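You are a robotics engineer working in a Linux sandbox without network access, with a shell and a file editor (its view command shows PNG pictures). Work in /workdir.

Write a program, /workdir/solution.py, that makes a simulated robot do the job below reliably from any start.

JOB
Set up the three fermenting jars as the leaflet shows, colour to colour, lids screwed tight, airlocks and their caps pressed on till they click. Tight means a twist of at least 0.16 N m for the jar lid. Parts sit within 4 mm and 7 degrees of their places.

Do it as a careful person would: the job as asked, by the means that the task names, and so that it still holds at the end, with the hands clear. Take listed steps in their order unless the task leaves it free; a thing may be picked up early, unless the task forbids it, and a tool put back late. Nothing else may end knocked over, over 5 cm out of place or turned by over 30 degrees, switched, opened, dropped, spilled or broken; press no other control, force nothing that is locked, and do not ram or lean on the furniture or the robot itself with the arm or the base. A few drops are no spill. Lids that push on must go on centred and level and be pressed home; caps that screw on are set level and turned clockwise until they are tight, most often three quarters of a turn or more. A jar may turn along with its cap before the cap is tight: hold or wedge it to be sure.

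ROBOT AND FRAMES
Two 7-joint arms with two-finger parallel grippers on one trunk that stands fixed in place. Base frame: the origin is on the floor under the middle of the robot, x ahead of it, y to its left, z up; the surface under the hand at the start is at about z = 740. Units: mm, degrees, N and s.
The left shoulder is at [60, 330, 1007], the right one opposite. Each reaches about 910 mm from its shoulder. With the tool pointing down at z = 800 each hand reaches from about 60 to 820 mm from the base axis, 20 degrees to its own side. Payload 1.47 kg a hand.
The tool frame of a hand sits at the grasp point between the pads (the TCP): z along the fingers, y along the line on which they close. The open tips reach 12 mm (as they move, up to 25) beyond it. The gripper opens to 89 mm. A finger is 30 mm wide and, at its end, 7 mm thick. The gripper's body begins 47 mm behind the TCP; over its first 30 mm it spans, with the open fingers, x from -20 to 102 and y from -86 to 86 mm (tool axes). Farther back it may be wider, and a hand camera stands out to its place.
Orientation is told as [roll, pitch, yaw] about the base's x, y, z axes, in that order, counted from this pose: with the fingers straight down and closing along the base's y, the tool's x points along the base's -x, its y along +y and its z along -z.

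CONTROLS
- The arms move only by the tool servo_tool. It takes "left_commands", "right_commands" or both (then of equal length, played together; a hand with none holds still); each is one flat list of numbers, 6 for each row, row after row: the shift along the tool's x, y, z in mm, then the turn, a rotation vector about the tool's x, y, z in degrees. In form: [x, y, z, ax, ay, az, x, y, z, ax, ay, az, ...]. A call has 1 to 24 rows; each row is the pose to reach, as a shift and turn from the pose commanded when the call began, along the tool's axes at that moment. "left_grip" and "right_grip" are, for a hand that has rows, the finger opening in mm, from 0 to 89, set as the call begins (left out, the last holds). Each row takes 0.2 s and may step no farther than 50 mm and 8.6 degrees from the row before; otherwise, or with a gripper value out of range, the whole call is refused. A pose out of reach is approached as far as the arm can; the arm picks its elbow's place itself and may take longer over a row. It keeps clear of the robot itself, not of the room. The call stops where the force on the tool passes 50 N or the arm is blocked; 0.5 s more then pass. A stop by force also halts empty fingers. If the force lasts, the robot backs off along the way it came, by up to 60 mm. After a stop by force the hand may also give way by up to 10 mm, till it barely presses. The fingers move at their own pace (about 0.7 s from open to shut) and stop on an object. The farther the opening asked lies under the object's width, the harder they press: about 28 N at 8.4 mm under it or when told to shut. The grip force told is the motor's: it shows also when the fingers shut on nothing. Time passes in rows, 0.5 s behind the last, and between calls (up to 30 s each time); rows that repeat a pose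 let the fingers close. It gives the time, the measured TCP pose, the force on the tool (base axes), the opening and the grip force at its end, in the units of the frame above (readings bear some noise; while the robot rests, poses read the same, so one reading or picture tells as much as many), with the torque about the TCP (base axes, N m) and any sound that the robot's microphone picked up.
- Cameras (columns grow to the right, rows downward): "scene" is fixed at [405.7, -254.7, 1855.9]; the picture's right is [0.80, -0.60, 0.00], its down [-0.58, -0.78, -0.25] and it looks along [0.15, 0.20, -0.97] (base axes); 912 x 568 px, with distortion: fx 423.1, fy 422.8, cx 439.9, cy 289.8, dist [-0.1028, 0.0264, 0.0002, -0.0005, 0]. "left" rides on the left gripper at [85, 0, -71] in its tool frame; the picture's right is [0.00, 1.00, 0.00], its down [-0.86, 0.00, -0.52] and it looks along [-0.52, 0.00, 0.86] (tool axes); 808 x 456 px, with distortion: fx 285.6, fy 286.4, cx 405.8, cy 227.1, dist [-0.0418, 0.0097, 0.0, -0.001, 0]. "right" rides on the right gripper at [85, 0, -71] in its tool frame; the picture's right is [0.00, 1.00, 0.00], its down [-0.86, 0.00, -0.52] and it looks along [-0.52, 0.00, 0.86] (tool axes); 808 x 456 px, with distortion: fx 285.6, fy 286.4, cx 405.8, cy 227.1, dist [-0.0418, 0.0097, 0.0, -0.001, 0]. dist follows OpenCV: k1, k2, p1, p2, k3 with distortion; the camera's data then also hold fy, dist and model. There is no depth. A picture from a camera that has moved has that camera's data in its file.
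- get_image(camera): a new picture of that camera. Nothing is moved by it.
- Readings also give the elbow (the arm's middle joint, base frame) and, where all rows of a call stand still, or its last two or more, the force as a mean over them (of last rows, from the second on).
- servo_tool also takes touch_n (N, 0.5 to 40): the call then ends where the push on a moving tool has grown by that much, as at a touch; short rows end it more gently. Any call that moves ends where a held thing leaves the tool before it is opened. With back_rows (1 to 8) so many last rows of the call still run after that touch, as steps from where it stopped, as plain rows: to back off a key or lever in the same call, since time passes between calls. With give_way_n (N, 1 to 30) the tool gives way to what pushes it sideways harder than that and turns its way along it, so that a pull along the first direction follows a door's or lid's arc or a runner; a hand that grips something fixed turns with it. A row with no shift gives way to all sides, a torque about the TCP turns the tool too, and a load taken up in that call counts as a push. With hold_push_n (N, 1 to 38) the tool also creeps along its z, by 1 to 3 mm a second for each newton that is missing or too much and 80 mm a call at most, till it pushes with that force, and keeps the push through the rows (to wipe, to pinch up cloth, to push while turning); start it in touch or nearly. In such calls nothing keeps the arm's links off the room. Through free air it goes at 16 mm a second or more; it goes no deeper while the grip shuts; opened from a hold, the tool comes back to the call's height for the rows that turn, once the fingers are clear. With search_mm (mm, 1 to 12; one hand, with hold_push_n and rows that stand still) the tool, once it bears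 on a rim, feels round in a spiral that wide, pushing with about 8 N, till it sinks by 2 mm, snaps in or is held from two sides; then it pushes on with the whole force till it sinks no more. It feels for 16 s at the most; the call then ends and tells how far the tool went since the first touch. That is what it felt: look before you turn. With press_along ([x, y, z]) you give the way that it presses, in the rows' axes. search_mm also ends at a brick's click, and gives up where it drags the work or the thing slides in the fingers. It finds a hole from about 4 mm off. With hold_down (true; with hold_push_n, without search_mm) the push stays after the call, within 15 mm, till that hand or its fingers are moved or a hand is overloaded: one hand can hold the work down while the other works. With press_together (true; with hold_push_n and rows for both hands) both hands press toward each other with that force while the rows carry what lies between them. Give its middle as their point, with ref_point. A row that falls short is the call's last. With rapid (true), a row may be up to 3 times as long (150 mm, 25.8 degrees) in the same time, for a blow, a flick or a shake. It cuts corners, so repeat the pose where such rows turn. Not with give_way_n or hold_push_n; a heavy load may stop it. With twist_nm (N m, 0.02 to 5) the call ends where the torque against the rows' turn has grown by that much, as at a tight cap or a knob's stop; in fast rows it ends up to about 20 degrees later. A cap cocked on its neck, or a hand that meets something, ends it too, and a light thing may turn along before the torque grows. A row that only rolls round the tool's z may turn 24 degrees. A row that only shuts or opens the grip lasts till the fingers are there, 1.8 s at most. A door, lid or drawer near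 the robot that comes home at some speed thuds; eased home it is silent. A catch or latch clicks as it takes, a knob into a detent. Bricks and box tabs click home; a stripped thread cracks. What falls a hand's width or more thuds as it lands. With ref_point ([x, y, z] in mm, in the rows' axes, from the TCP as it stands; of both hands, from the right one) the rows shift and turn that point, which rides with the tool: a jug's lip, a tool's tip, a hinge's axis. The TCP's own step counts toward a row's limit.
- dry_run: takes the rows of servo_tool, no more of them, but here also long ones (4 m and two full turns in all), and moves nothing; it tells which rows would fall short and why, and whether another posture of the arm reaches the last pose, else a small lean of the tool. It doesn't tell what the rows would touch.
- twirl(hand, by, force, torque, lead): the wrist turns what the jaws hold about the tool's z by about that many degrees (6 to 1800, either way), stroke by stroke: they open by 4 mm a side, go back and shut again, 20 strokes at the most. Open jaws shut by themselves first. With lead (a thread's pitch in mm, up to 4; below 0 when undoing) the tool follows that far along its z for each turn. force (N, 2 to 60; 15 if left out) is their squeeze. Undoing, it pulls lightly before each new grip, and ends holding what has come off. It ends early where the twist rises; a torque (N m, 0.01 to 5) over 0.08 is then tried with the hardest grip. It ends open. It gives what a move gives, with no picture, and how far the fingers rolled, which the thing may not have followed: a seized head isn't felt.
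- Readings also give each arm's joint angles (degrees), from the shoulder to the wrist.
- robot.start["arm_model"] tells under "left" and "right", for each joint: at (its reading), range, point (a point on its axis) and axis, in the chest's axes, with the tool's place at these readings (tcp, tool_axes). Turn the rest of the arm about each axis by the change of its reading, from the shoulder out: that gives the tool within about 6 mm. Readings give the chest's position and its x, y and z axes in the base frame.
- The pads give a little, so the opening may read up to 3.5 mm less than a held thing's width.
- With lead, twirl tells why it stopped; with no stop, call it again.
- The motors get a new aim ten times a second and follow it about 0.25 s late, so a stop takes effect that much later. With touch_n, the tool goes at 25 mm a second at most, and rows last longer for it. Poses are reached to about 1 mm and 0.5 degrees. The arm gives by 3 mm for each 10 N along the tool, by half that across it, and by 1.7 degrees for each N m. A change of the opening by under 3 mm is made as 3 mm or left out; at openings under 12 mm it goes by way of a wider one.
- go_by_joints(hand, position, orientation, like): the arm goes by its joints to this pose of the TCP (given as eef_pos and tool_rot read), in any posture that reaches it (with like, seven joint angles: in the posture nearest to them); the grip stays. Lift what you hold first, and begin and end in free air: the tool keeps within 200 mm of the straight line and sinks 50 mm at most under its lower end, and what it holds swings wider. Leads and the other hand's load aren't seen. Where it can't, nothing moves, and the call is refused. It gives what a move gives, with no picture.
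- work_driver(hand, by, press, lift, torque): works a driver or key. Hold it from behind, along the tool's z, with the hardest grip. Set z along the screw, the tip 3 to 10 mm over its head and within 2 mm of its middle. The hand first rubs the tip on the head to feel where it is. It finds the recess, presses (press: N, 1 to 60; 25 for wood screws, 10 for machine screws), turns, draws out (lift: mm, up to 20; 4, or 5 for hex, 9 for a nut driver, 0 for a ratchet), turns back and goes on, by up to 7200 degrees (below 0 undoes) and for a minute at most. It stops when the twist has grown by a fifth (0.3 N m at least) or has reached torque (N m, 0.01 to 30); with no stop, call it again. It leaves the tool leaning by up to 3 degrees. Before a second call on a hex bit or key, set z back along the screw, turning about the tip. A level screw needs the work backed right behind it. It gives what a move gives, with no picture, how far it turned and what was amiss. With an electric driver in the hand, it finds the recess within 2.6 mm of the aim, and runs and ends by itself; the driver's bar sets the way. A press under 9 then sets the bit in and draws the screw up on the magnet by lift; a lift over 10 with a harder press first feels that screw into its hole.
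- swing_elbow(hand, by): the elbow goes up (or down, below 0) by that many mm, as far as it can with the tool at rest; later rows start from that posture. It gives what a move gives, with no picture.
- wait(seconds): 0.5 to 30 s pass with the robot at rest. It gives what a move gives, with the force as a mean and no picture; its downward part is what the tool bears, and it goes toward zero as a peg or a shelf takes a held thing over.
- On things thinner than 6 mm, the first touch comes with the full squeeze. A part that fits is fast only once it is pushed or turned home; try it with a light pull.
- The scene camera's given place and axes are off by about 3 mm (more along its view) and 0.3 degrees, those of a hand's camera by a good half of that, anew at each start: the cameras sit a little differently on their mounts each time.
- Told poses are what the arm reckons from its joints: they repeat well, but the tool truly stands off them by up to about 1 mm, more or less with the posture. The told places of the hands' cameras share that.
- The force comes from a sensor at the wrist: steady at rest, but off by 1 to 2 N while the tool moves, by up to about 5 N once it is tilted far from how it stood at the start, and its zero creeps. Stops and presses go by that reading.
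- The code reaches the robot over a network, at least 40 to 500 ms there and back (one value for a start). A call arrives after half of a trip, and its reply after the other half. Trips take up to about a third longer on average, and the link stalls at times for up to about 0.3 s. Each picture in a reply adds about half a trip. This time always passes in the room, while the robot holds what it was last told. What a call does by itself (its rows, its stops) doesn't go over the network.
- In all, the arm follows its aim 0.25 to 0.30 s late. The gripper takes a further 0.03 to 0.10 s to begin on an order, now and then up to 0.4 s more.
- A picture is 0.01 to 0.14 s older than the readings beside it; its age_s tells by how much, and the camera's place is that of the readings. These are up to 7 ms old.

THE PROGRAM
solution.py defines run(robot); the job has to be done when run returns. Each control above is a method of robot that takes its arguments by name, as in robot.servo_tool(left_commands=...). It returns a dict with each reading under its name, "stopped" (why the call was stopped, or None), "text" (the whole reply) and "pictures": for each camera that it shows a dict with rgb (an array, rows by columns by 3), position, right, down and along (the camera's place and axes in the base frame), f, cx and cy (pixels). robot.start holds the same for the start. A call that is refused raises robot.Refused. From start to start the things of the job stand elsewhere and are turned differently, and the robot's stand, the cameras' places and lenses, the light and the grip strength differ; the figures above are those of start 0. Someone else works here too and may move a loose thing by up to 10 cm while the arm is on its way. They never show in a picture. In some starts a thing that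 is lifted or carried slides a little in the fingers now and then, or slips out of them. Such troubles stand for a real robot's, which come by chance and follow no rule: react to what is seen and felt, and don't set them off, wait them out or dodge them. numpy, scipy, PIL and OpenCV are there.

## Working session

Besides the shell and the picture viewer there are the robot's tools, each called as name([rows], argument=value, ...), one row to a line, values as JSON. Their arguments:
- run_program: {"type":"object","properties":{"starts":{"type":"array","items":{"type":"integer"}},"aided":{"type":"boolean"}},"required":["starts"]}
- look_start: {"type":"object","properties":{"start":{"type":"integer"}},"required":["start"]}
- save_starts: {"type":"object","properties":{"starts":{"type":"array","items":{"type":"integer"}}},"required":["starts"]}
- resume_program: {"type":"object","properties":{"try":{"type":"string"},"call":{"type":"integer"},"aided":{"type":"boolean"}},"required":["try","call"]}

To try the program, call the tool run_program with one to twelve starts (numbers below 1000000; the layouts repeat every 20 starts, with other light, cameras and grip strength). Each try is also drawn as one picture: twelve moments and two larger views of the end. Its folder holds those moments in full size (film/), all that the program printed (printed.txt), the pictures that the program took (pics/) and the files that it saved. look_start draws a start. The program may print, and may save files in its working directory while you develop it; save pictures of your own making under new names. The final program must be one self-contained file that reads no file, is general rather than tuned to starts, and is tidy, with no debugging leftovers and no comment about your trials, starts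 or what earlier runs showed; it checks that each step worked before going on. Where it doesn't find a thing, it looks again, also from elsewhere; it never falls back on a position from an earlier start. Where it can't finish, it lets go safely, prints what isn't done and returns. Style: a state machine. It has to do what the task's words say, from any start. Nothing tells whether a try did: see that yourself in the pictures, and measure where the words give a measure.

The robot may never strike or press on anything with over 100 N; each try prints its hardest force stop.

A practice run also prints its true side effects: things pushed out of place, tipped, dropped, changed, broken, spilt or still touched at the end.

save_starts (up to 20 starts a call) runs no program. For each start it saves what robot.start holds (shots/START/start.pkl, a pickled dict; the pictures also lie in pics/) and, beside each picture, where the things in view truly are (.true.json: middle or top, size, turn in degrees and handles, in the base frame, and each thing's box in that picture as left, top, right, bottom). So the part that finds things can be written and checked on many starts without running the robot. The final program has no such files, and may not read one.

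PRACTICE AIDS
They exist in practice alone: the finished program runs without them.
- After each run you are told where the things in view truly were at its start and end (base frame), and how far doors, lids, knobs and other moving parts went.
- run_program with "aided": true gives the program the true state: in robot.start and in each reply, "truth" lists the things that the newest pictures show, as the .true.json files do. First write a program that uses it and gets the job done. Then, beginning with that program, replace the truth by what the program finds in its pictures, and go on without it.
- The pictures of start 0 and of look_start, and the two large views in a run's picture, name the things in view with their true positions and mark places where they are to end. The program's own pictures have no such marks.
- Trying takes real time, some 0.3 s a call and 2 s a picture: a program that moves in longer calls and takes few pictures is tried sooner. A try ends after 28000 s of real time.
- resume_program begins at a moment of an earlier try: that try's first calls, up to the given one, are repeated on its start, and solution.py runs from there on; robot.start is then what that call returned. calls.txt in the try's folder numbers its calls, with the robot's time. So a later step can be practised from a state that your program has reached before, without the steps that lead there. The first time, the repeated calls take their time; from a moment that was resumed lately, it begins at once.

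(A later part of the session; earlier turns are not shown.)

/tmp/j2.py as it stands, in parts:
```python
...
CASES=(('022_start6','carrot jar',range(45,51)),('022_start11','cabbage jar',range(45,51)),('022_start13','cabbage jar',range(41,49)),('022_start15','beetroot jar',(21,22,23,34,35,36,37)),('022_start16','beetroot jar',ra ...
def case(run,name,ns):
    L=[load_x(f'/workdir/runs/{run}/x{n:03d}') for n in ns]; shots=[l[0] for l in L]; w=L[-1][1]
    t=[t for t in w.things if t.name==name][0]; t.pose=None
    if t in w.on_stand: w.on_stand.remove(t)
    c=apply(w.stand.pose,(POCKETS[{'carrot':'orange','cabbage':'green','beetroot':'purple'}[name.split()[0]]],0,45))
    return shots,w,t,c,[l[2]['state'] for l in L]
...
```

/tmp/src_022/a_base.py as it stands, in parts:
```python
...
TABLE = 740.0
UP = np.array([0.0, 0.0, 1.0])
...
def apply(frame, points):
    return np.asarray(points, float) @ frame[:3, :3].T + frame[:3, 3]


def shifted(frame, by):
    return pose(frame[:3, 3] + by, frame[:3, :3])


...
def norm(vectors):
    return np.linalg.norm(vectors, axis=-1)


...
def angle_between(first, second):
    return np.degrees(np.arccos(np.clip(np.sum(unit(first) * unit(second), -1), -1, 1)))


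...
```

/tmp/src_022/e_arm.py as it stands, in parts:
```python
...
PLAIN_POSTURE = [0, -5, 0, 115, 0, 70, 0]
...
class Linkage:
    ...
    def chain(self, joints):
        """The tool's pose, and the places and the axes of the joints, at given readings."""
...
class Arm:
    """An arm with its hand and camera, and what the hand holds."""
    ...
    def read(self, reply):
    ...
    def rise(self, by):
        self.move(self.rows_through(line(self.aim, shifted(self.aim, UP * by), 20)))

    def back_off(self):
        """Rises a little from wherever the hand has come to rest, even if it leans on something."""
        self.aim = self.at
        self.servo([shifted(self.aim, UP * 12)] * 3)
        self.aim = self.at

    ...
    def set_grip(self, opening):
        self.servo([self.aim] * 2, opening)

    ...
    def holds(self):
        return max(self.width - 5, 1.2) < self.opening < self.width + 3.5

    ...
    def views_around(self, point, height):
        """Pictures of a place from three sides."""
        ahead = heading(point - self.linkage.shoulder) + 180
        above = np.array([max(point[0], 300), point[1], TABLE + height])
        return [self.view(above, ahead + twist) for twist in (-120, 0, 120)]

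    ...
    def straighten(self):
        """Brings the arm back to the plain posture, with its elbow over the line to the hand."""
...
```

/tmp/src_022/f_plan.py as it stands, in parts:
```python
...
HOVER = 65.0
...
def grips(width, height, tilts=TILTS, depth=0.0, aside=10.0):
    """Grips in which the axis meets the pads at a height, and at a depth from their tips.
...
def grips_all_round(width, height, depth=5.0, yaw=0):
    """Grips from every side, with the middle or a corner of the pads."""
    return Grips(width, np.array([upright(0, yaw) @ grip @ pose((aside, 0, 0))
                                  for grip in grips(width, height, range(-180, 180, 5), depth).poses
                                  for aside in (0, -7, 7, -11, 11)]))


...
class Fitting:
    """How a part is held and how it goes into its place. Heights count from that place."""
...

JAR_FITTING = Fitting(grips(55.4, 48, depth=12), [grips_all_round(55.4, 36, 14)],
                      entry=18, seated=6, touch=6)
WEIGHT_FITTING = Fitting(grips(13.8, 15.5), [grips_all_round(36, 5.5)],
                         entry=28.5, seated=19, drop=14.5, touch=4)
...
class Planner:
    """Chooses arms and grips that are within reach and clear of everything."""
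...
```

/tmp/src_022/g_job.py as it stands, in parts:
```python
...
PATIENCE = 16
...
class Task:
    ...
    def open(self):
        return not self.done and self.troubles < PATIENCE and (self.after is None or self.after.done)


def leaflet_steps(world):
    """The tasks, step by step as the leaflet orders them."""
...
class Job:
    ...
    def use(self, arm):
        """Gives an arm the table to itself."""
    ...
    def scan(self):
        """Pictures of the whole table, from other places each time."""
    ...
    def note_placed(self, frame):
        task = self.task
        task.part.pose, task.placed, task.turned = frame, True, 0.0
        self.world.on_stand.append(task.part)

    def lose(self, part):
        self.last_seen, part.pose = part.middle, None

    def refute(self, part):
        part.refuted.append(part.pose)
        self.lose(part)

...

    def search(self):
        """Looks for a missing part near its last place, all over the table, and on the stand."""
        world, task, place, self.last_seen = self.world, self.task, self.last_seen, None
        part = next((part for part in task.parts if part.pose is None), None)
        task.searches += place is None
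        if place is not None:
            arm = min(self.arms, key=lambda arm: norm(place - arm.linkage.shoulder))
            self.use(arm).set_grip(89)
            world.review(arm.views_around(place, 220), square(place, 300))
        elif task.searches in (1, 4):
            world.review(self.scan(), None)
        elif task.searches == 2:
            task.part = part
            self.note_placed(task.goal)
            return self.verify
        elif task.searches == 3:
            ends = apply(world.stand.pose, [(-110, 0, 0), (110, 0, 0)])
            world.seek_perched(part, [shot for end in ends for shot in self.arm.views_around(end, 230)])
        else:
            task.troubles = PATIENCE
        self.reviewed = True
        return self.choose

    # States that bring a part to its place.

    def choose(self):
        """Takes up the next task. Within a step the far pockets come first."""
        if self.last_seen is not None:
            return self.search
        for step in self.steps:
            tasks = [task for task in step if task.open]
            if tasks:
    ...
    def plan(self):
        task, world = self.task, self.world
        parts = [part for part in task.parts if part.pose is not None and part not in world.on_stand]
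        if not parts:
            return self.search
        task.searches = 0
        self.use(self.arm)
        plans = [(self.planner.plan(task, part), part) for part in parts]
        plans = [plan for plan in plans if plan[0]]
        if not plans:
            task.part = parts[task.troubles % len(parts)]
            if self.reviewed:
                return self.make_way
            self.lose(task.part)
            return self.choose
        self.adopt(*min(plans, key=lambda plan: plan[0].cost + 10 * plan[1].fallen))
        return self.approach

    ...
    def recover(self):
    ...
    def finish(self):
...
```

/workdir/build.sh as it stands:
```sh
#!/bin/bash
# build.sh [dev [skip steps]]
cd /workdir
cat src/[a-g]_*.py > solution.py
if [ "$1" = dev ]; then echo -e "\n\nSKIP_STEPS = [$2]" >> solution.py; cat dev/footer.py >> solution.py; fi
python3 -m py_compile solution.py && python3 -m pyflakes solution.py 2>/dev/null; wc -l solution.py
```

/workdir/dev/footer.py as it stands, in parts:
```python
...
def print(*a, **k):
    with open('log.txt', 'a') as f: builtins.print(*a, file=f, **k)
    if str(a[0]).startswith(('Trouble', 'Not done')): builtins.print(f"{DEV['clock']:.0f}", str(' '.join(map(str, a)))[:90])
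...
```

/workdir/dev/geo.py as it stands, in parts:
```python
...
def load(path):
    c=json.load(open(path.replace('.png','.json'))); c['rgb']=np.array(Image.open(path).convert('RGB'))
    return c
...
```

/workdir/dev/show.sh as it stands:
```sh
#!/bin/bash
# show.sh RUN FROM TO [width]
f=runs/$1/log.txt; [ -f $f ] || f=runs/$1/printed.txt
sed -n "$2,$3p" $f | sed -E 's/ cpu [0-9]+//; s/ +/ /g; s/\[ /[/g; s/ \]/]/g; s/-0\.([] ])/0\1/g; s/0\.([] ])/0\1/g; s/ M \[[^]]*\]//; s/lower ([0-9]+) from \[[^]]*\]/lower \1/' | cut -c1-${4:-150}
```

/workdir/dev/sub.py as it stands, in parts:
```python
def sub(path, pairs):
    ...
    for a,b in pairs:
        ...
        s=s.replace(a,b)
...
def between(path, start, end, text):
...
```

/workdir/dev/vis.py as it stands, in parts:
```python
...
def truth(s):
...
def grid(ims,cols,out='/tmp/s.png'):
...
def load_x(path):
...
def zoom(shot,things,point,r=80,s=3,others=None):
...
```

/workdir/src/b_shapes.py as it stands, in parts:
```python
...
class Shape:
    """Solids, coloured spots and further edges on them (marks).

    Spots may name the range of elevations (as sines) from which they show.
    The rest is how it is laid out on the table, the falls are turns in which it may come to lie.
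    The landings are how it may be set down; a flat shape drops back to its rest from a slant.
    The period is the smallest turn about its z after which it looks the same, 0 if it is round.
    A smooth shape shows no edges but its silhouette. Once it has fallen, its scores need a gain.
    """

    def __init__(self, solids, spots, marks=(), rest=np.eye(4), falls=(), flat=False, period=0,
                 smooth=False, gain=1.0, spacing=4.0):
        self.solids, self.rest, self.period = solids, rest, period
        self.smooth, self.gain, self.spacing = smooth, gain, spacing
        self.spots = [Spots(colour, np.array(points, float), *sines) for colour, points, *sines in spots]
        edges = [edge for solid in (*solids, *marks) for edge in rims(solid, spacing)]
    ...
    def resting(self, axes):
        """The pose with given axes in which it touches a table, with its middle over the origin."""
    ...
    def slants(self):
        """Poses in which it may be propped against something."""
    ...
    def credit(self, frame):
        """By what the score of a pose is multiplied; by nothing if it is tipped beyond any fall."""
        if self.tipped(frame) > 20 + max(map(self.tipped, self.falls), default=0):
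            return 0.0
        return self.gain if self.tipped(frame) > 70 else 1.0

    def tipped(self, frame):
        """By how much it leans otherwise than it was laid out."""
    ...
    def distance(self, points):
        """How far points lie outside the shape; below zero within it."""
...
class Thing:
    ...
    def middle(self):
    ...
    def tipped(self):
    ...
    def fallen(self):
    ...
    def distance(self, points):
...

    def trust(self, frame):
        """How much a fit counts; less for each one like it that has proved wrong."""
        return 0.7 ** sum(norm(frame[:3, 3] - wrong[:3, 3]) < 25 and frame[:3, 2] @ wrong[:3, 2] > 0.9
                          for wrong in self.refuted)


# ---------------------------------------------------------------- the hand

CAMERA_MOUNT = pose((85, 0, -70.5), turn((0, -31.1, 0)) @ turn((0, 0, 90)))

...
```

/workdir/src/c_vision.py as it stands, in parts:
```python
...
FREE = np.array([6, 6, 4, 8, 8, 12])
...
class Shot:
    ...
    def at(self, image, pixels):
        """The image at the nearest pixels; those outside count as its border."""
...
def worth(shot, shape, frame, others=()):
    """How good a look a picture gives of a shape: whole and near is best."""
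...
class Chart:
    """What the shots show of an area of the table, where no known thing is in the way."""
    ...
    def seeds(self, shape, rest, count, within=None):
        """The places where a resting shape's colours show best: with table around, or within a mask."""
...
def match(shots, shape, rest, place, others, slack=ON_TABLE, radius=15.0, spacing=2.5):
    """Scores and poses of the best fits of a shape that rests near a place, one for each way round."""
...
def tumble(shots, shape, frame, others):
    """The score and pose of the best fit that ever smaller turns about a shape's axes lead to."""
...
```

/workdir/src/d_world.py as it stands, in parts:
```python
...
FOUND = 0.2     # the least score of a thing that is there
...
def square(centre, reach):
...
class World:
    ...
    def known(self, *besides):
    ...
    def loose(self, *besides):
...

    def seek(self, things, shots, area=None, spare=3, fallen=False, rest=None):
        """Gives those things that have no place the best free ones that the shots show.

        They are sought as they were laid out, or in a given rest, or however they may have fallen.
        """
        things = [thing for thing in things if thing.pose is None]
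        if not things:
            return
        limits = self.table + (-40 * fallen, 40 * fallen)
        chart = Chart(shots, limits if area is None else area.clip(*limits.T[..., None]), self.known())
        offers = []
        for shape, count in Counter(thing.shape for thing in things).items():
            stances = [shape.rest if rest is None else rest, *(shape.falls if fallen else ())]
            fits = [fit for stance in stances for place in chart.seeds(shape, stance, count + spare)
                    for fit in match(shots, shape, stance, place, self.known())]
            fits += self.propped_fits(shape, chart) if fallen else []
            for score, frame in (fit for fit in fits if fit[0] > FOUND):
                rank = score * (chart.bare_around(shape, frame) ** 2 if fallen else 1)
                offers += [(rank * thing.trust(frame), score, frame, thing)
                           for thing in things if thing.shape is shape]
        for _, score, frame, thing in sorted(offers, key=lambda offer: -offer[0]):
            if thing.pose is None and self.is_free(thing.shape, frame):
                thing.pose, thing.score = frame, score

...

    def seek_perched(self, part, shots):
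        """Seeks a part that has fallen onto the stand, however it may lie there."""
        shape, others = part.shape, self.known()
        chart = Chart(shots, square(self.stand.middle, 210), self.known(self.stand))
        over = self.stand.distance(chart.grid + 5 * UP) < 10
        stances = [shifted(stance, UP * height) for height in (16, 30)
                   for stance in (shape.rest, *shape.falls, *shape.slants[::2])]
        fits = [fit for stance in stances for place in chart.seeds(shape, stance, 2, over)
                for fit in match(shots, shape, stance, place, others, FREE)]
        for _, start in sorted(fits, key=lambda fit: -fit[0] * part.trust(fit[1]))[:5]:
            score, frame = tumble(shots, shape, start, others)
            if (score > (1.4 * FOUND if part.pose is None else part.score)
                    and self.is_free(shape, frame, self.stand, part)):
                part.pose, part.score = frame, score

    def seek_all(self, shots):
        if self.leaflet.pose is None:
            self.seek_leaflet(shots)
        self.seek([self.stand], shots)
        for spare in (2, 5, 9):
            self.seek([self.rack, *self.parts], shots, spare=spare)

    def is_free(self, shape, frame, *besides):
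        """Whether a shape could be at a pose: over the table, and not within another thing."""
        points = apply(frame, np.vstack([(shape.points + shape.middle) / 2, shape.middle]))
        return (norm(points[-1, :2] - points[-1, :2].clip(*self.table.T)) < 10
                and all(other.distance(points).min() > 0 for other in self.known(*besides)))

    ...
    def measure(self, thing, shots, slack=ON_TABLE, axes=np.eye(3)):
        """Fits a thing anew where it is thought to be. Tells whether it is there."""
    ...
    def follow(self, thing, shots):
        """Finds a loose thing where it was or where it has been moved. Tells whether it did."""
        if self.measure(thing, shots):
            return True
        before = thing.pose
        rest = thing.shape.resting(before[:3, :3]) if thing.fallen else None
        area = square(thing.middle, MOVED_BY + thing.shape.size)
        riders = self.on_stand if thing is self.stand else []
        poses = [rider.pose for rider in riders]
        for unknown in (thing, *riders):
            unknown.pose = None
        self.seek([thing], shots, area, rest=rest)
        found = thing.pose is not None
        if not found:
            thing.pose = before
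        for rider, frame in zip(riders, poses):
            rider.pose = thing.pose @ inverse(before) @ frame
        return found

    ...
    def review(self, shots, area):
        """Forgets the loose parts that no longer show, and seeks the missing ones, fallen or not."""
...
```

View /tmp/s.png

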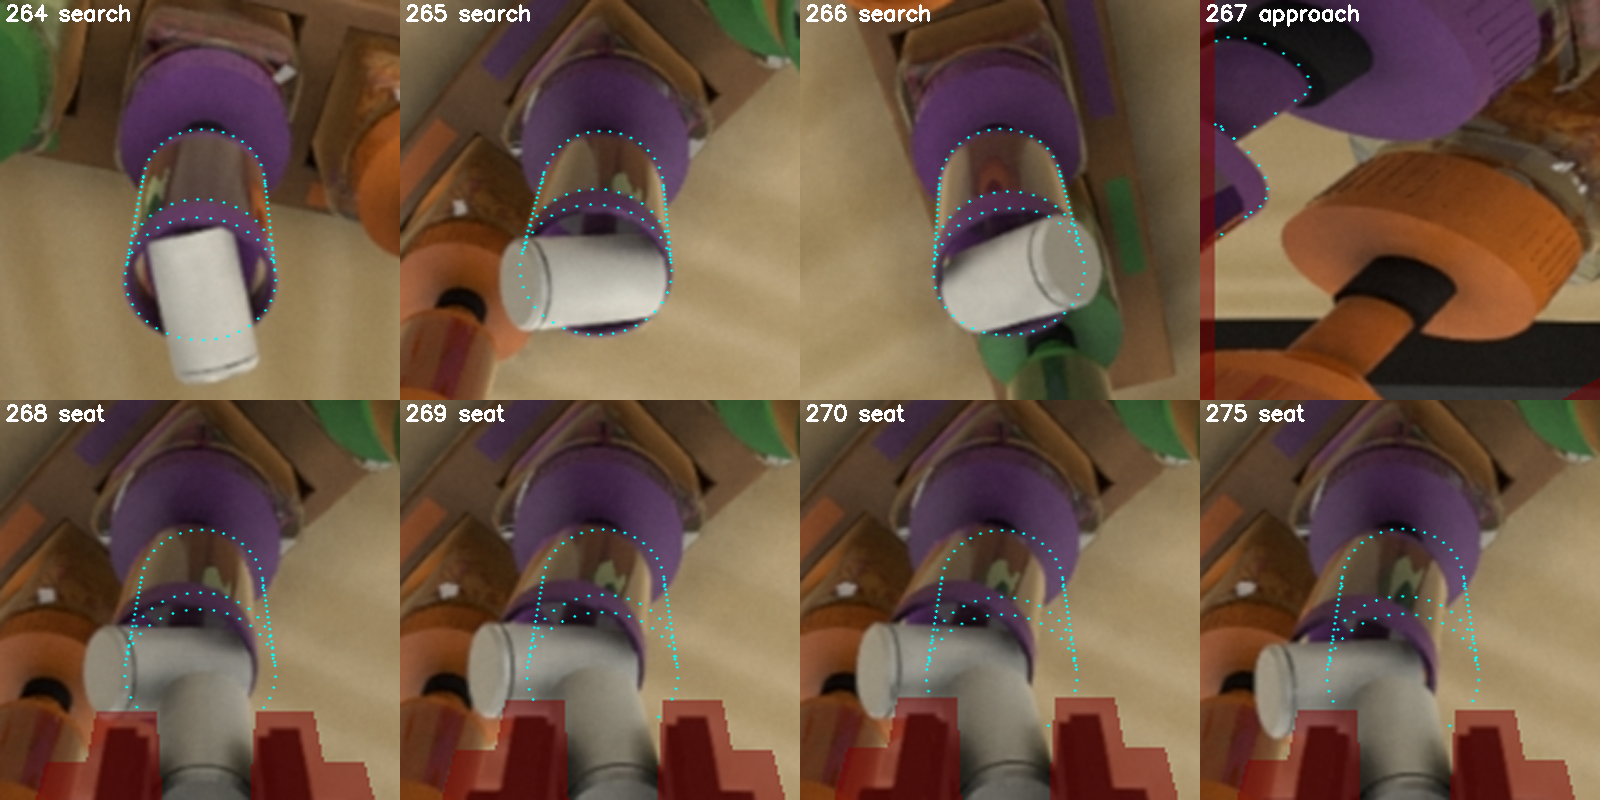

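```bash
cd /workdir && export OMP_NUM_THREADS=1 && cat > /tmp/e4.py <<'E'
exec(open('/workdir/dev/sub.py').read())
between('b_shapes.py','    def trust(self, frame):','\n\n# ---------------------------------------------------------------- the hand','''    def trust(self, frame):
        """How much a fit counts; less for each one that leant as much, or that way, and proved wrong."""
        axes = [wrong[:3, 2] for wrong in self.refuted if norm(frame[:3, 3] - wrong[:3, 3]) < 30]
        return 0.84 ** sum(int(abs(frame[2, 2] - axis[2]) < 0.3) + int(frame[:3, 2] @ axis > 0.9)
                           for axis in axes)
''')
sub('d_world.py', [
('''    def seek(self, things, shots, area=None, spare=3, fallen=False, rest=None):''','''    def seek(self, things, shots, area=None, spare=3, fallen=False):'''),
('''        They are sought as they were laid out, or in a given rest, or however they may have fallen.
''','''        They are sought as they were laid out, or however they may have fallen.
'''),
('''            stances = [shape.rest if rest is None else rest, *(shape.falls if fallen else ())]
''','''            stances = [shape.rest, *(shape.falls if fallen else ())]
'''),
('''        if self.measure(thing, shots):
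            return True
        before = thing.pose
        rest = thing.shape.resting(before[:3, :3]) if thing.fallen else None
        area''','''        found, before = self.measure(thing, shots), thing.pose
        if found or thing.tipped > 10:
            return found
        area'''),
('''        self.seek([thing], shots, area, rest=rest)
''','''        self.seek([thing], shots, area)
'''),
('''np.vstack([(shape.points + shape.middle) / 2, shape.middle]))''','''np.vstack([0.7 * shape.points + 0.3 * shape.middle, shape.middle]))'''),
])
between('d_world.py','    def seek_perched(self, part, shots):','    def seek_all','''    def seek_perched(self, part, shots):
        """Seeks a part on the stand, however it may lie there, and takes a better fit than it has."""
        shape, others = part.shape, self.known(part)
        chart = Chart(shots, square(self.stand.middle, 210), self.known(self.stand, part))
        over = self.stand.distance(chart.grid + 5 * UP) < 10
        stances = [shifted(stance, UP * height) for height in (16, 30)
                   for stance in (shape.rest, *shape.falls, *shape.slants[::2])]
        fits = [fit for stance in stances for place in chart.seeds(shape, stance, 2, over)
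                for fit in match(shots, shape, stance, place, others, FREE)]
        best = max(1.4 * FOUND, 0 if part.pose is None else part.score * part.trust(part.pose))
        for _, start in sorted(fits, key=lambda fit: -fit[0] * part.trust(fit[1]))[:5]:
            score, frame = tumble(shots, shape, start, others)
            if score * part.trust(frame) > best and self.is_free(shape, frame, self.stand, part):
                best, part.pose, part.score = score * part.trust(frame), frame, score

''')
between('g_job.py','    def search(self):','    # States that bring a part','''    def search(self):
        """Looks for a missing part near its last place, all over the table, and on the stand."""
        world, task, place, self.last_seen = self.world, self.task, self.last_seen, None
        part = next(part for part in (task.part, *task.parts) if part and part.pose is None)
        task.searches += place is None
        if place is not None:
            arm = min(self.arms, key=lambda arm: norm(place - arm.linkage.shoulder))
            self.use(arm).set_grip(89)
            shots = arm.views_around(place, 220)
            world.review(shots, square(place, 300))
            if world.stand.distance(np.r_[place[:2], TABLE]) < 20:
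                world.seek_perched(part, shots)
        elif task.searches in (1, 4):
            world.review(self.scan(), None)
        elif task.searches == 2:
            ends = apply(world.stand.pose, [(-110, 0, 0), (110, 0, 0)])
            world.seek_perched(part, [shot for end in ends for shot in self.arm.views_around(end, 230)])
        elif task.searches == 3:
            task.part = part
            self.note_placed(task.goal)
            return self.verify
        else:
            task.troubles = PATIENCE
        self.reviewed = True
        return self.choose

''')
sub('g_job.py', [
('''        if not parts:
            return self.search
''','''        if not parts or (task.part and task.part.pose is None and task.searches < 3):
            return self.search
'''),
])
E
python /tmp/e4.py; ./build.sh dev; cat > /tmp/j3.py <<'E'
__name__='x'
exec(open('/tmp/j2.py').read())
for f in ('e_arm','f_plan','g_job'): exec(compile(open(f'/workdir/src/{f}.py').read(),f,'exec'))
class R: pass
for run,name,ns in CASES:
    shots,w,t,c,st=case(run,name,ns)
    shots=shots[-6:][:3] if run[-2:] not in ('15','17') else shots[:3]
    w.review(shots,square(c,300)); a=t.pose is not None and (t.middle.round(),round(t.score,2))
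    w.seek_perched(t,shots)
    r=R(); r.start=pickle.load(open(f'/workdir/shots/{int(run[9:])%20}/start.pkl','rb')); arms=[Arm(r,'left',w),Arm(r,'right',w)]; pl=Planner(w,arms)
    for a_ in arms: a_.joints=np.array(PLAIN_POSTURE,float); a_.at=a_.aim=a_.linkage.chain(a_.joints)[0]
    task=[k for k in leaflet_steps(w)[0] if k.parts[0] is t][0]
    ch=t.pose is not None and pl.plan(task,t)
    print(run,'table',a,'perched',round(t.score,2),t.pose is not None and (t.middle.round(),round(t.tipped)),ch and (ch.arm.side,round(ch.cost,1),[round(angle_between(f[:3,2],-UP)) for f in ch.frames],ch.spot is not None))
E
python /tmp/j3.py
```

```text
2270 solution.py
022_start6 table False perched 0.31 (array([ 419., -100.,  799.]), 2) ('right', np.float64(0.2), [2, 0], False)
022_start11 table False perched 0.48 (array([ 427., -186.,  782.]), 76) None
022_start13 table False perched 0.42 (array([445., -45., 794.]), 91) ('left', np.float64(0.4), [1, 1], True)
022_start15 table False perched 0.45 (array([596., -90., 788.]), 72) None
022_start16 table False perched 0.44 (array([587., -42., 788.]), 105) None
022_start17 table False perched 0.4 (array([608., -88., 792.]), 91) None
```

```bash
cd /workdir && export OMP_NUM_THREADS=1 && cat > /tmp/e5.py <<'E'
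exec(open('/workdir/dev/sub.py').read())
sub('b_shapes.py', [
('''        return self.gain if self.tipped(frame) > 70 else 1.0
''','''        return self.gain if apply(frame, self.middle)[2] < TABLE + 0.9 * self.middle[2] else 1.0
'''),
('''Once it has fallen, its scores need a gain.''','''Lying on the table, its scores need a gain.'''),
])
E
python /tmp/e5.py; sed -i "s/    shots=shots\[-6:\]\[:3\].*/    shots=[load_x(f'\/workdir\/runs\/{run}\/x{n:03d}')[0] for n in LOCAL[run[9:]]]/; s/^class R: pass/class R: pass\nimport re\nLOCAL={}\nfor run,_,_ in CASES:\n    ns=sorted(int(f.split('\/x')[1][:3]) for f in glob.glob(f'\/workdir\/runs\/{run}\/x*search.pkl'))[:3]; LOCAL[run[9:]]=ns/" /tmp/j3.py; python /tmp/j3.py;  python /tmp/j2.py
```

```text
022_start6 table False perched 0.44 (array([ 423., -108.,  808.]), 0) ('right', np.float64(0.2), [0, 0], False)
022_start11 table False perched 0.43 (array([ 430., -174.,  802.]), 29) None
022_start13 table False perched 0.49 (array([429., -47., 808.]), 0) ('right', np.float64(0.1), [0, 0], False)
022_start15 table False perched 0.44 (array([595., -86., 796.]), 23) ('right', np.float64(0.3), [8, 15], False)
022_start16 table False perched 0.34 (array([580., -30., 804.]), 37) None
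022_start17 table False perched 0.35 (array([605., -78., 786.]), 14) ('right', np.float64(1.3), [14, 0], False)
022_start6 {'search'} 29 0.42 (array([ 424., -108.,  807.]), 3)
022_start11 {'search'} 29 0.42 (array([ 431., -173.,  802.]), 32)
022_start13 {'approach', 'take_back', 'verify', 'search'} 28 0.41 (array([429., -46., 808.]), 0)
022_start15 {'verify', 'search'} 31 0.41 (array([595., -85., 797.]), 23)
022_start16 {'search'} 29 0.41 (array([578., -30., 804.]), 40)
022_start17 {'verify', 'search'} 28 0.38 (array([599., -82., 767.]), 93)
```

```bash
cd /workdir && export OMP_NUM_THREADS=1 && cat > /tmp/e6.py <<'E'
exec(open('/workdir/dev/sub.py').read())
sub('f_plan.py', [
('''JAR_FITTING = Fitting(grips(55.4, 48, depth=12), [grips_all_round(55.4, 36, 14)],
''','''JAR_FITTING = Fitting(grips(55.4, 48, depth=12),
                      [grips_all_round(55.4, 36, 14), *(grips_all_round(46.4, 72, 5, yaw) for yaw in (0, 30, 60))],
'''),
])
E
python /tmp/e6.py; sed -i 's/^for run,name,ns in CASES:\n    shots/XX/' /tmp/j3.py; python - <<'E'
s=open('/tmp/j3.py').read()
s=s.replace("for run,name,ns in CASES:\n    shots,w","for run,name,ns in (CASES[1],CASES[4]):\n    shots,w").replace("ch.arm.side,","ch.arm.side,ch.width,round(t.shape.tipped(ch.spot)),")
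open('/tmp/j4.py','w').write(s)
E
python /tmp/j4.py; for s in 11 13 15 16 17; do echo "=== $s"; n=$(grep -n "## dropped slate" runs/022_start$s/log.txt | cut -d: -f1); [ -n "$n" ] && dev/show.sh 022_start$s $n $((n+60)) 130 | grep  "##\|seek\|sits\|==\|Trouble" | head -9; done; grep -n "50\.\|force" runs/022_start11/log.txt | grep -i "stopped" | cut -c1-200
```

```text
022_start11 table False perched 0.43 (array([ 430., -174.,  802.]), 29) ('right', 46.4, 0, np.float64(0.9), [16, 15], True)
022_start16 table False perched 0.34 (array([580., -30., 804.]), 37) ('right', 46.4, 0, np.float64(1.0), [17, 25], True)
=== 11
## dropped slate at [380.6 -183.9 846.4] tipped 1
 seek cabbage jar -; weight -; slate [267. -116.] 0.24 TIPPED 90
== 3282 slate at [266.5 -116. 762.8] -> stand: right w 5.8 cost 3.2 leans [35, 55] psi [24, -70] VIA [400 0 740]
 seek slate -
Trouble: the slate is gone
 seek cabbage jar -; weight -; slate -
 seek cabbage jar -; weight [536. 79.] 0.47 TIPPED 127; weight [914. -244.] 0.22 TIPPED 127; slate -
 x366 sits slate False 0.00
 x369 sits slate False 0.07
=== 13
## dropped slate at [366.8 -48.2 842.4] tipped 0
 seek cabbage jar [431. 22.] 0.40 TIPPED 128; weight -; slate -
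 seek weight [424. 65.] 0.31 TIPPED 127; slate -
 x227 sits slate True 0.24
== 2012 tamper at [709.1 -232.7 798.5] -> stand: right w 24 cost 0.1 leans [0, 0] psi [-2, -27]
## dropped tamper at [659.4 -74.4 870.9] tipped 0
 seek tamper -
 seek tamper -
 x242 sits tamper False 0.00
=== 15
## dropped slate at [613.7 38.2 842.4] tipped 0
 seek slate -
 seek weight [578. 196.] 0.53 TIPPED 127; slate -
 x143 sits slate False 0.06
 x146 sits slate False 0.08
Trouble: the slate does not sit in its place
 seek weight [579. 200] 0.50 TIPPED 127; slate -
== 1487 slate at [613.5 37.8 798.6] -> stand: left w 5.8 cost 0.7 leans [0, 0] psi [-63, -62]
 x159 sits slate True 0.55
=== 16
## dropped slate at [609.3 127.5 842.] tipped 0
 seek slate -
 seek slate -
 x343 sits slate False 0.11
 x346 sits slate False 0.05
Trouble: the slate does not sit in its place
 seek slate -
== 3421 slate at [609.5 127.2 799.5] -> stand: left w 5.8 cost 0.8 leans [14, 15] psi [102, 103]
 seek bell -
=== 17
## dropped slate at [570.7 55.7 841.9] tipped 0
 seek slate -
 seek weight [598. 200] 0.46 TIPPED 127; slate -
 x216 sits slate False 0.09
 x219 sits slate False 0.11
Trouble: the slate does not sit in its place
 seek bell -; slate -
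== 2654 slate at [571. 56.8 799.4] -> stand: left w 5.8 cost 1.0 leans [15, 15] psi [119, 118]
 x232 sits slate True 0.44
1201:      * ['stopped in row 1 (left hand): the force on the tool passed its limit at 50 N (the readings are from after the stop); the commanded pose is now the mea']
```

```bash
cd /workdir && dev/show.sh 022_start11 1190 1206 170; echo; n=$(grep -n "the stand is not where" runs/022_start16/log.txt | head -1 | cut -d: -f1); dev/show.sh 022_start16 $((n-12)) $((n+14)) 150; echo;  n=$(grep -n "## dropped green lid" runs/022_start16/log.txt | head -1 | cut -d: -f1); dev/show.sh 022_start16 $n $((n+70)) 150 | grep "##\|seek\|sits\|==\|Trouble\|make_way\|drag\|screw\|rolled" | head -20
```

```text
 seek weight [536. 94.] 0.25 TIPPED 127
 x683 measure green lid True 0.46 moved [-0.1 1.4 0] [0 0 0]
Trouble: the weight, or something beside it, has been moved
 6821 recover l [550 95. 898.7] yaw -140 lean 32 o 49.6 j [28, 33, -18, 85, 34, 86, 42]
== 6821 weight at [535.4 93.9 752.2] -> carrot jar: left w 36 cost 3.3 leans [57, 21] psi [57, -128] VIA [490.3 -20 752.8]
 x684 measure weight True 0.28 moved [0.1 -1.1 0] [0 0 2.5]
 x684 measure bell True 0.11 moved [1. -0.9 0] [0 0 0]
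 snap weight [-4.7 0.8 0]
 6826 approach l [529.8 90.3 837.8] yaw -171 lean 57 o 49.6 j [106, 44, -73, 133, -76, 9, 133]
 elbow [106. 44. -73. 133. -76. 9. 133.] -> [75. 20 -37. 132. -94. 35. 136.]
 lower 5 to [0.3 0.6 0.7] touch False F [-0.2 0.8 -1.1] o 49.6
 * ['stopped in row 1 (left hand): the force on the tool passed its limit at 50 N (the readings are from after the stop); the commanded pose is now the mea']
Trouble: the fingers missed the weight
 6838 recover l [524.7 89.7 838.9] yaw -177 lean 59 o 44.8 j [74, 19, -36, 133, -99, 36, 135]
== 6838 weight at [530.7 93.6 752.2] -> carrot jar: right w 36 cost 3.3 leans [23, 55] psi [126, -59] VIA [490.3 -20 752.8]
 elbow [64. -26. -54. 147. -62. 35. 67.] -> [36. -17. -28. 149. -47. 26. 57.]
 x685 measure weight False 0.02 moved [0 0 0] [0 0 0]

 x157 measure carrot jar False 0.00 moved [0 0 0] [0 0 0]
 seek carrot jar [392. 60] 0.40
Trouble: the carrot jar, or something beside it, has been moved
 1482 recover r [399.3 -18.7 927.6] yaw 180 lean 0 o 68.9 j [16, 1, 27, 123, 0, 56, 43]
== 1482 carrot jar at [392.3 59.7 778.] -> stand: right w 55.4 cost 0.2 leans [0, 0] psi [-56, 64]
 x158 measure carrot jar True 0.44 moved [0 0 0] [0 0 0.1]
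 1484 approach r [392.2 59.5 862.4] yaw 174 lean 0 o 68.9 j [20, 18, 32, 116, -12, 50, 64]
 lower 5 to [-0.2 0 0] touch False F [-0.2 -0.7 0.2] o 68.9
 1491 grasp r [392.1 59.9 797.9] yaw 174 lean 0 o 56.1 j [22, 25, 28, 118, -18, 41, 68]
 1498 carry r [580.8 -100.1 840.4] yaw -92 lean 0 o 56.1 j [-5, 31, 34, 102, -21, 53, -50]
 x159 in hand carrot jar [0 0 0 0 0 0] score 0.39
 x159 measure stand False 0.15 moved [0 0 0] [0 0 0]
Trouble: the stand is not where it was
 1518 recover r [578.5 -24.7 992.7] yaw -29 lean 0 o 56.1 j [-4, 33, 49, 78, -25, 79, -106]
 1522 carry r [580.1 -101. 839.6] yaw -92 lean 0 o 56.1 j [-7, 32, 36, 102, -22, 54, -50]
 x163 in hand carrot jar [0.1 -0.2 -0.2 0 0 0] score 0.41
 x163 measure stand False 0.16 moved [0 0 0] [0 0 0]
Trouble: the stand is not where it was
 1543 recover r [578.9 -24.5 991.4] yaw -30 lean 0 o 56.1 j [-3, 35, 49, 77, -26, 80, -105]
 1548 carry r [580.6 -100.3 839.] yaw -92 lean 0 o 56.1 j [-8, 32, 36, 102, -23, 54, -49]
 x167 in hand carrot jar [0.2 0 4.7 0 -0.3 0] score 0.40
 x167 measure stand False 0.19 moved [0 0 0] [0 0 0]
 lower 6 to [0.6 -0.2 13.] touch True part-goal [0.5 -0.2 3.] F [0 -1. -1.5] o 56.1
 1553 seat r [581.3 -101.2 817.2] yaw -92 lean 0 o 56.1 j [-7, 34, 35, 103, -24, 51, -48]
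 x168 sits carrot jar True 0.38
 1558 verify r [580.8 -100.6 898.3] yaw -92 lean 0 o 65.5 j [-9, 27, 38, 98, -19, 61, -52]
== 1558 weight at [709.6 340.1 752.6] -> cabbage jar: left w 13.8 cost 0.0 leans [0, 0] psi [-1, 11]

## dropped green lid at [589.2 64.1 881.5] tipped 0
 seek green lid -
 seek weight [659. 323.] 0.41 TIPPED 127; green lid -
 x242 sits green lid False 0.06
 x245 sits green lid False 0.05
Trouble: the green lid does not sit in its place
 seek green lid -
 2288 make_way l [579.3 -134.2 969.8] yaw -102 lean 3 o 88.8 j [50, 53, -21, 40, 17, 86, 115]
 2338 drag l [570.2 132.1 871.6] yaw 135 lean 0 o 8.0 j [33, 21, -13, 107, 5, 53, -27]
 seek green lid -
 seek green lid -
 x269 sits green lid False 0.06
 x272 sits green lid False 0.04
Trouble: the green lid does not sit in its place
 seek green lid -
== 2520 green lid at [588.3 112.3 772.4] -> cabbage jar: left w 52 cost 1.2 leans [1, 1] psi [-69, -66] VIA [420 19.2 763.1]
 seek weight [659. 309.] 0.36 TIPPED 127
 seek green lid [420 18.] 0.69 TIPPED 180
== 2595 orange lid at [376. 170.7 751.3] -> carrot jar: right w 52 cost 0.6 leans [0, 0] psi [32, 27]
```

```bash
cd /workdir && export OMP_NUM_THREADS=1 && cat > /tmp/e7.py <<'E'
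exec(open('/workdir/dev/sub.py').read())
between('g_job.py','    def recover(self):','    def finish(self):','''    def recover(self):
        """Frees the hand. A fallen part that keeps making trouble may lie otherwise than it seems."""
        arm, task = self.arm, self.task
        arm.back_off()
        if arm.load and not arm.holds():
            self.lose(arm.load)
            arm.load = None
        if arm.load:
            if arm.crooked and task.troubles > 3:
                arm.straighten()
            return self.carry if task.open and self.spot is None and not self.suspect else self.set_down
        if task.troubles % 3 == 0 and task.part in self.world.loose() and task.part.tipped > 10:
            self.refute(task.part)
        if arm.at[2, 3] < TABLE + 220:
            arm.rise(HOVER - 12)
        return self.choose

''')
E
python /tmp/e7.py; ./build.sh dev; cat dev/search_test.py | head -40; cat dev/survey_test.py | head -30
```

```text
2274 solution.py
exec(open('/workdir/dev/vis.py').read())
import re
# replays every local search of some runs and compares with what the run went on with
for run in sys.argv[1:]:
    fs=sorted(glob.glob(f'/workdir/runs/{run}/x*.pkl')); i=0
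    st=[f.split('_')[-1][:-4] for f in fs]
    while i<len(fs)-3:
        if st[i:i+3]==['search']*3 and (i==0 or st[i-1]!='search') and st[i+3]!='search':
            L=[load_x(f) for f in fs[i:i+3]]; shots=[l[0] for l in L]; w=L[0][1]; d=L[0][2]
            part=d['part']; k=w.things.index(part); then=pickle.load(open(fs[i+3],'rb'))['poses'][k]
            t0=time.time(); c=L[1][2]['at'][:3,3]
            w.seek([part],shots,square(c,300),spare=6,fallen=True)
            new=None if part.pose is None else (part.middle.round(),round(float(part.score),2),part.pose[:3,2].round(1))
            same=then is not None and part.pose is not None and norm(apply(then,part.shape.middle)-part.middle)<3 and then[:3,2]@part.pose[:3,2]>0.98
            print(run,i+1,part.name,f'{time.time()-t0:.0f}s',*(['same',new[1]] if same else ['DIFF',new,None if then is None else (apply(then,part.shape.middle).round(),then[:3,2].round(1))]),flush=True)
            i+=3
        else: i+=1
exec(open('/workdir/dev/vis.py').read())
import resource
def survey(run):
    cams={'left':Camera(),'right':Camera()}; shots=[]
    for f in sorted(glob.glob(f'/workdir/runs/{run}/x*_survey.pkl'))[:16]:
        d=pickle.load(open(f,'rb')); p=dict(d['pic']); p['rgb']=cv2.imdecode(p['rgb'],1)
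        shots.append(Shot(p,cams[d['side']],d['opening']))
    w=World(); t0=time.time()
    w.table=Chart(shots[:10],w.table,[]).table_area(); w.seek_all(shots[:10])
    for side,n in (('right',13),('left',16)): w.calibrate([s for s in shots[:n] if s.camera is cams[side]])
    w.seek_all(shots)
    T=truth(int(run.split('start')[1]))
    def errs(): return np.array([min(norm(t.middle[:2]-q['centre'][:2]) for q in T) for t in w.known(w.leaflet,w.stand)])
    a=errs()
    for part in w.known(w.leaflet, w.stand):
        others = w.known(part); snap(part, best_shots(shots, part.shape, part.pose, others, 2), others)
    b=errs(); k=np.minimum(a,b)<15; print(run,'before',np.sort(a[k])[-3:],a[k].mean().round(2),'after',np.sort(b[k])[-3:],b[k].mean().round(2),'missing',[t.name for t in w.missing()],'low',[(t.name,round(t.score,2)) for t in w.known(w.leaflet) if t.score<0.27],end='')
    pass; print('  time',round(time.time()-t0),'MB',resource.getrusage(resource.RUSAGE_SELF).ru_maxrss//1000,flush=True)
    return w,shots
if __name__=='__main__':
    for run in sys.argv[1:]: survey(run)
```

```bash
cd /workdir && export OMP_NUM_THREADS=1 && (python dev/search_test.py 021_start20 021_start41 021_start42 021_start43 021_start44 021_start48 020_start3 $(ls runs | grep '^01[89]_') > /tmp/st.txt 2>&1 &) ; timeout 500 python dev/survey_test.py 021_start20 021_start41 021_start42 021_start43 021_start45 021_start47 021_start48 021_start49 021_start50 021_start52 022_start6 022_start11 022_start13 022_start15 022_start16 022_start17 2>&1 | cut -c1-170; sleep 20; awk '{print}' /tmp/st.txt | grep -c same; grep -v same /tmp/st.txt | cut -c1-220
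```

```text
021_start20 before [1.79 1.95 1.95] 1.13 after [1.66 1.83 2.37] 1.07 missing [] low [('cabbage jar', np.float64(0.27))]  time 17 MB 353
021_start41 before [1.27 1.31 1.44] 0.74 after [1.26 1.3  1.52] 0.85 missing [] low []  time 16 MB 355
021_start42 before [2.38 2.91 3.02] 1.33 after [1.39 1.63 2.18] 1.04 missing [] low [('orange airlock', np.float64(0.22))]  time 20 MB 355
021_start43 before [1.46 1.8  1.91] 0.96 after [1.02 1.06 1.93] 0.85 missing [] low []  time 16 MB 355
021_start45 before [1.55 1.57 1.93] 1.11 after [1.38 1.44 1.95] 0.93 missing [] low [('orange airlock', np.float64(0.27))]  time 19 MB 358
021_start47 before [2.23 2.37 5.65] 1.7 after [1.62 1.87 2.25] 1.22 missing [] low []  time 16 MB 358
021_start48 before [1.71 2.77 3.05] 1.45 after [1.47 1.6  1.61] 0.95 missing [] low []  time 15 MB 358
021_start49 before [3.39 3.59 5.08] 2.25 after [2.36 2.58 2.67] 1.55 missing [] low [('orange airlock', np.float64(0.26))]  time 23 MB 391
021_start50 before [1.31 1.41 1.71] 0.99 after [1.31 1.41 1.5 ] 0.77 missing [] low []  time 14 MB 391
021_start52 before [1.64 1.91 2.71] 1.08 after [1.51 1.83 1.91] 1.02 missing [] low [('green airlock', np.float64(0.24))]  time 15 MB 391
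022_start6 before [1.61 2.1  2.97] 1.17 after [1.3  1.4  1.81] 1.01 missing [] low [('purple airlock', np.float64(0.26))]  time 16 MB 391
022_start11 before [1.94 1.99 2.78] 1.42 after [1.58 1.64 1.74] 0.99 missing [] low []  time 15 MB 391
022_start13 before [1.94 2.1  2.98] 1.61 after [1.8  1.94 2.05] 1.45 missing [] low []  time 16 MB 391
022_start15 before [1.47 1.47 1.91] 1.12 after [1.08 1.15 1.47] 0.78 missing ['purple airlock'] low [('green airlock', np.float64(0.25)), ('orange airlock', np.float64(0.
022_start16 before [0.82 0.97 1.08] 0.52 after [0.65 0.88 1.1 ] 0.49 missing [] low []  time 15 MB 391
022_start17 before [1.67 2.09 5.3 ] 1.48 after [1.6  1.61 1.62] 1.05 missing [] low []  time 18 MB 391
36
021_start20 55 orange airlock 7s DIFF (array([ 665., -447.,  757.]), 0.24, array([0.9, 0.4, 0. ])) (array([ 663., -444.,  757.]), array([ 0.9,  0.3, -0. ]))
018_start18 52 green airlock 6s DIFF None (array([ 461., -123.,  757.]), array([-0.4,  0.9,  0. ]))
019_start20 18 cabbage jar 14s DIFF (array([636., 258., 782.]), 0.25, array([ 0.2, -0.2,  1. ])) (array([634., 258., 778.]), array([0., 0., 1.]))
019_start20 23 cabbage jar 14s DIFF (array([582., 260., 768.]), 0.36, array([-0.7, -0.7,  0. ])) (array([590., 262., 778.]), array([-0., -0.,  1.]))
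```

```bash
cd /workdir && export OMP_NUM_THREADS=1 && grep "table \[" runs/022_start15/log.txt | cut -c1-220; grep -m3 -o "purple airlock [^;]*" runs/022_start15/log.txt; cat > /tmp/j5.py <<'E'
exec(open('/workdir/dev/vis.py').read())
shot,w,d=load_x('/workdir/runs/022_start15/x017')
t=w.cups[1]; print(t.middle,t.tipped)
for k in (0.5,0.6,0.7,1):
    pts=apply(t.pose,k*t.shape.points+(1-k)*t.shape.middle)
    print(k,[(o.name,round(o.distance(pts).min(),1)) for o in w.known(t) if o.distance(pts).min()<8])
ims=[]
for n in range(6,14):
    s,_,_=load_x(f'/workdir/runs/022_start15/x{n:03d}')
    if worth(s,t.shape,t.pose)>0.3/330**2: ims.append(zoom(s,[t,w.rack],t.middle,r=60,s=3,others=w.known()))
grid(ims,4)
for s in range(20):
    print(s,[ (q['name'][8:],q['centre'][2]) for q in truth(s) if 'cup' in q['name'] and q['centre'][2]>758],end=' ')
E
python /tmp/j5.py
```

```text
table [ 226. 1062. -688.  592.] cameras [[1.47, 1.03, -1.75, -0.01, 0.16, -0.17], [1.07, -0.17, -0.43, -0.3, 0.16, -0.07]] missing []
purple airlock -
purple airlock [ 702. -261.] 0.25
purple airlock [-2.7 -2.1 -0. ]
[ 702.46 -264.38  757.  ] 0.0011234693128443496
0.5 [('rack', np.float64(0.5))]
0.6 [('rack', np.float64(-0.5))]
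0.7 [('rack', np.float64(-0.5))]
1 [('rack', np.float64(-0.5))]
0 [] 1 [] 2 [] 3 [] 4 [] 5 [] 6 [] 7 [] 8 [] 9 [] 10 [] 11 [] 12 [] 13 [] 14 [] 15 [] 16 [] 17 [] 18 [] 19 [] 
```

View /tmp/s.png

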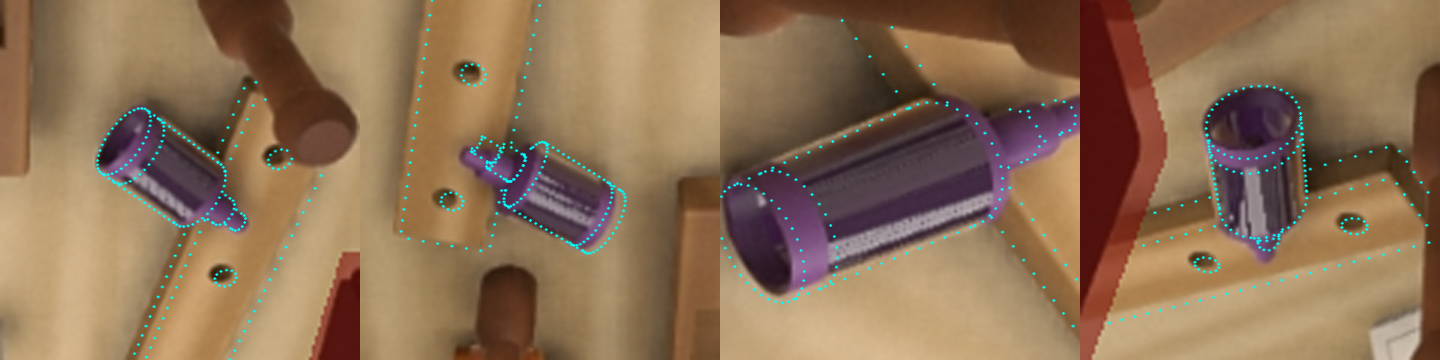

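```bash
cd /workdir && export OMP_NUM_THREADS=1 && cat > /tmp/e8.py <<'E'
exec(open('/workdir/dev/sub.py').read())
between('d_world.py','    def is_free(self','    def calibrate','''    def is_free(self, shape, frame, *besides):
        """Whether a shape could be at a pose: over the table and not within another thing."""
        points = apply(frame, np.vstack([0.35 * shape.points + 0.65 * shape.middle, shape.middle]))
        foot = np.r_[points[-1, :2], TABLE + 5]
        return norm(foot[:2] - foot[:2].clip(*self.table.T)) < 10 and all(
            other.distance(np.vstack([points, foot]) if other is self.stand else points).min() > 0
            for other in self.known(*besides))

''')
E
python /tmp/e8.py; ./build.sh dev; (python dev/search_test.py 021_start20 021_start41 021_start42 021_start43 021_start44 021_start48 020_start3 $(ls runs | grep '^01[89]_') > /tmp/st.txt 2>&1 &) ; timeout 560 python dev/survey_test.py 021_start20 021_start38 021_start41 021_start42 021_start43 021_start44 021_start45 021_start47 021_start48 021_start49 021_start50 021_start52 022_start6 022_start11 022_start13 022_start15 022_start16 022_start17 019_start39 $(ls runs | grep '^01[89]_start\(14\|34\)$') 2>&1 | sed -E 's/before.*after//; s/np.float64//g; s/time.*//' | cut -c1-150; sleep 10; grep -c same /tmp/st.txt; grep -v same /tmp/st.txt | cut -c1-200
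```

```text
2276 solution.py
021_start20  [1.66 1.83 2.37] 1.07 missing [] low [('cabbage jar', (0.27))]  
021_start38  [1.18 1.23 1.43] 0.7 missing [] low []  
021_start41  [1.26 1.3  1.52] 0.85 missing [] low []  
021_start42  [1.36 1.5  2.31] 1.04 missing [] low []  
021_start43  [1.02 1.06 1.93] 0.85 missing [] low []  
021_start44  [1.06 1.18 1.35] 0.8 missing [] low []  
021_start45  [1.38 1.44 1.95] 0.93 missing [] low [('orange airlock', (0.27))]  
021_start47  [1.62 1.87 2.25] 1.22 missing [] low []  
021_start48  [1.47 1.6  1.61] 0.95 missing [] low []  
021_start49  [2.36 2.58 2.67] 1.55 missing [] low [('orange airlock', (0.26))]  
021_start50  [1.31 1.41 1.5 ] 0.77 missing [] low []  
021_start52  [1.51 1.83 1.91] 1.02 missing [] low [('green airlock', (0.24))]  
022_start6  [1.3  1.4  1.81] 1.01 missing [] low [('purple airlock', (0.26))]  
022_start11  [1.58 1.64 1.74] 0.99 missing [] low []  
022_start13  [1.8  1.94 2.05] 1.45 missing [] low []  
022_start15  [0.97 1.14 1.45] 0.77 missing [] low [('green airlock', (0.25)), ('purple airlock', (0.27)), ('orange airlock', (0.25))]  
022_start16  [0.65 0.88 1.1 ] 0.49 missing [] low []  
022_start17  [1.6  1.61 1.62] 1.05 missing [] low []  
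019_start39  [1.61 2.87 2.96] 1.32 missing [] low []  
018_start14  [1.19 1.39 1.49] 0.93 missing [] low []  
019_start34  [1.93 2.18 2.22] 1.22 missing [] low [('cabbage jar', (0.26)), ('purple airlock', (0.26))]  
36
021_start20 55 orange airlock 7s DIFF None (array([ 663., -444.,  757.]), array([ 0.9,  0.3, -0. ]))
018_start18 52 green airlock 7s DIFF None (array([ 461., -123.,  757.]), array([-0.4,  0.9,  0. ]))
019_start20 18 cabbage jar 15s DIFF (array([627., 266., 768.]), 0.44, array([-0.7,  0.7,  0. ])) (array([634., 258., 778.]), array([0., 0., 1.]))
019_start20 23 cabbage jar 15s DIFF (array([581., 269., 768.]), 0.39, array([-0.7,  0.7,  0. ])) (array([590., 262., 778.]), array([-0., -0.,  1.]))
```

```bash
cd /workdir && export OMP_NUM_THREADS=1 && sed -i 's/w.seek(\[part\],shots,square(c,300),spare=6,fallen=True)/w.review(shots,square(c,300))/' dev/search_test.py && python dev/search_test.py 021_start20 018_start18 | cut -c1-200; cp -r src /tmp/src_023
```

```text
021_start20 36 green lid 2s same 0.68
021_start20 55 orange airlock 8s same 0.39
018_start18 18 cabbage jar 14s same 0.52
018_start18 52 green airlock 6s same 0.41
018_start18 81 orange airlock 3s same 0.42
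018_start18 92 bell 1s same 0.57
```

```bash
cd /workdir && ./build.sh dev && tail -3 solution.py
```

```text
2276 solution.py
    setattr(Job, name, state)
for name in 'survey search choose plan make_way take_back drag approach grasp set_down carry seat release fasten screw press verify inspect recover finish'.split():
    logged(name)
```

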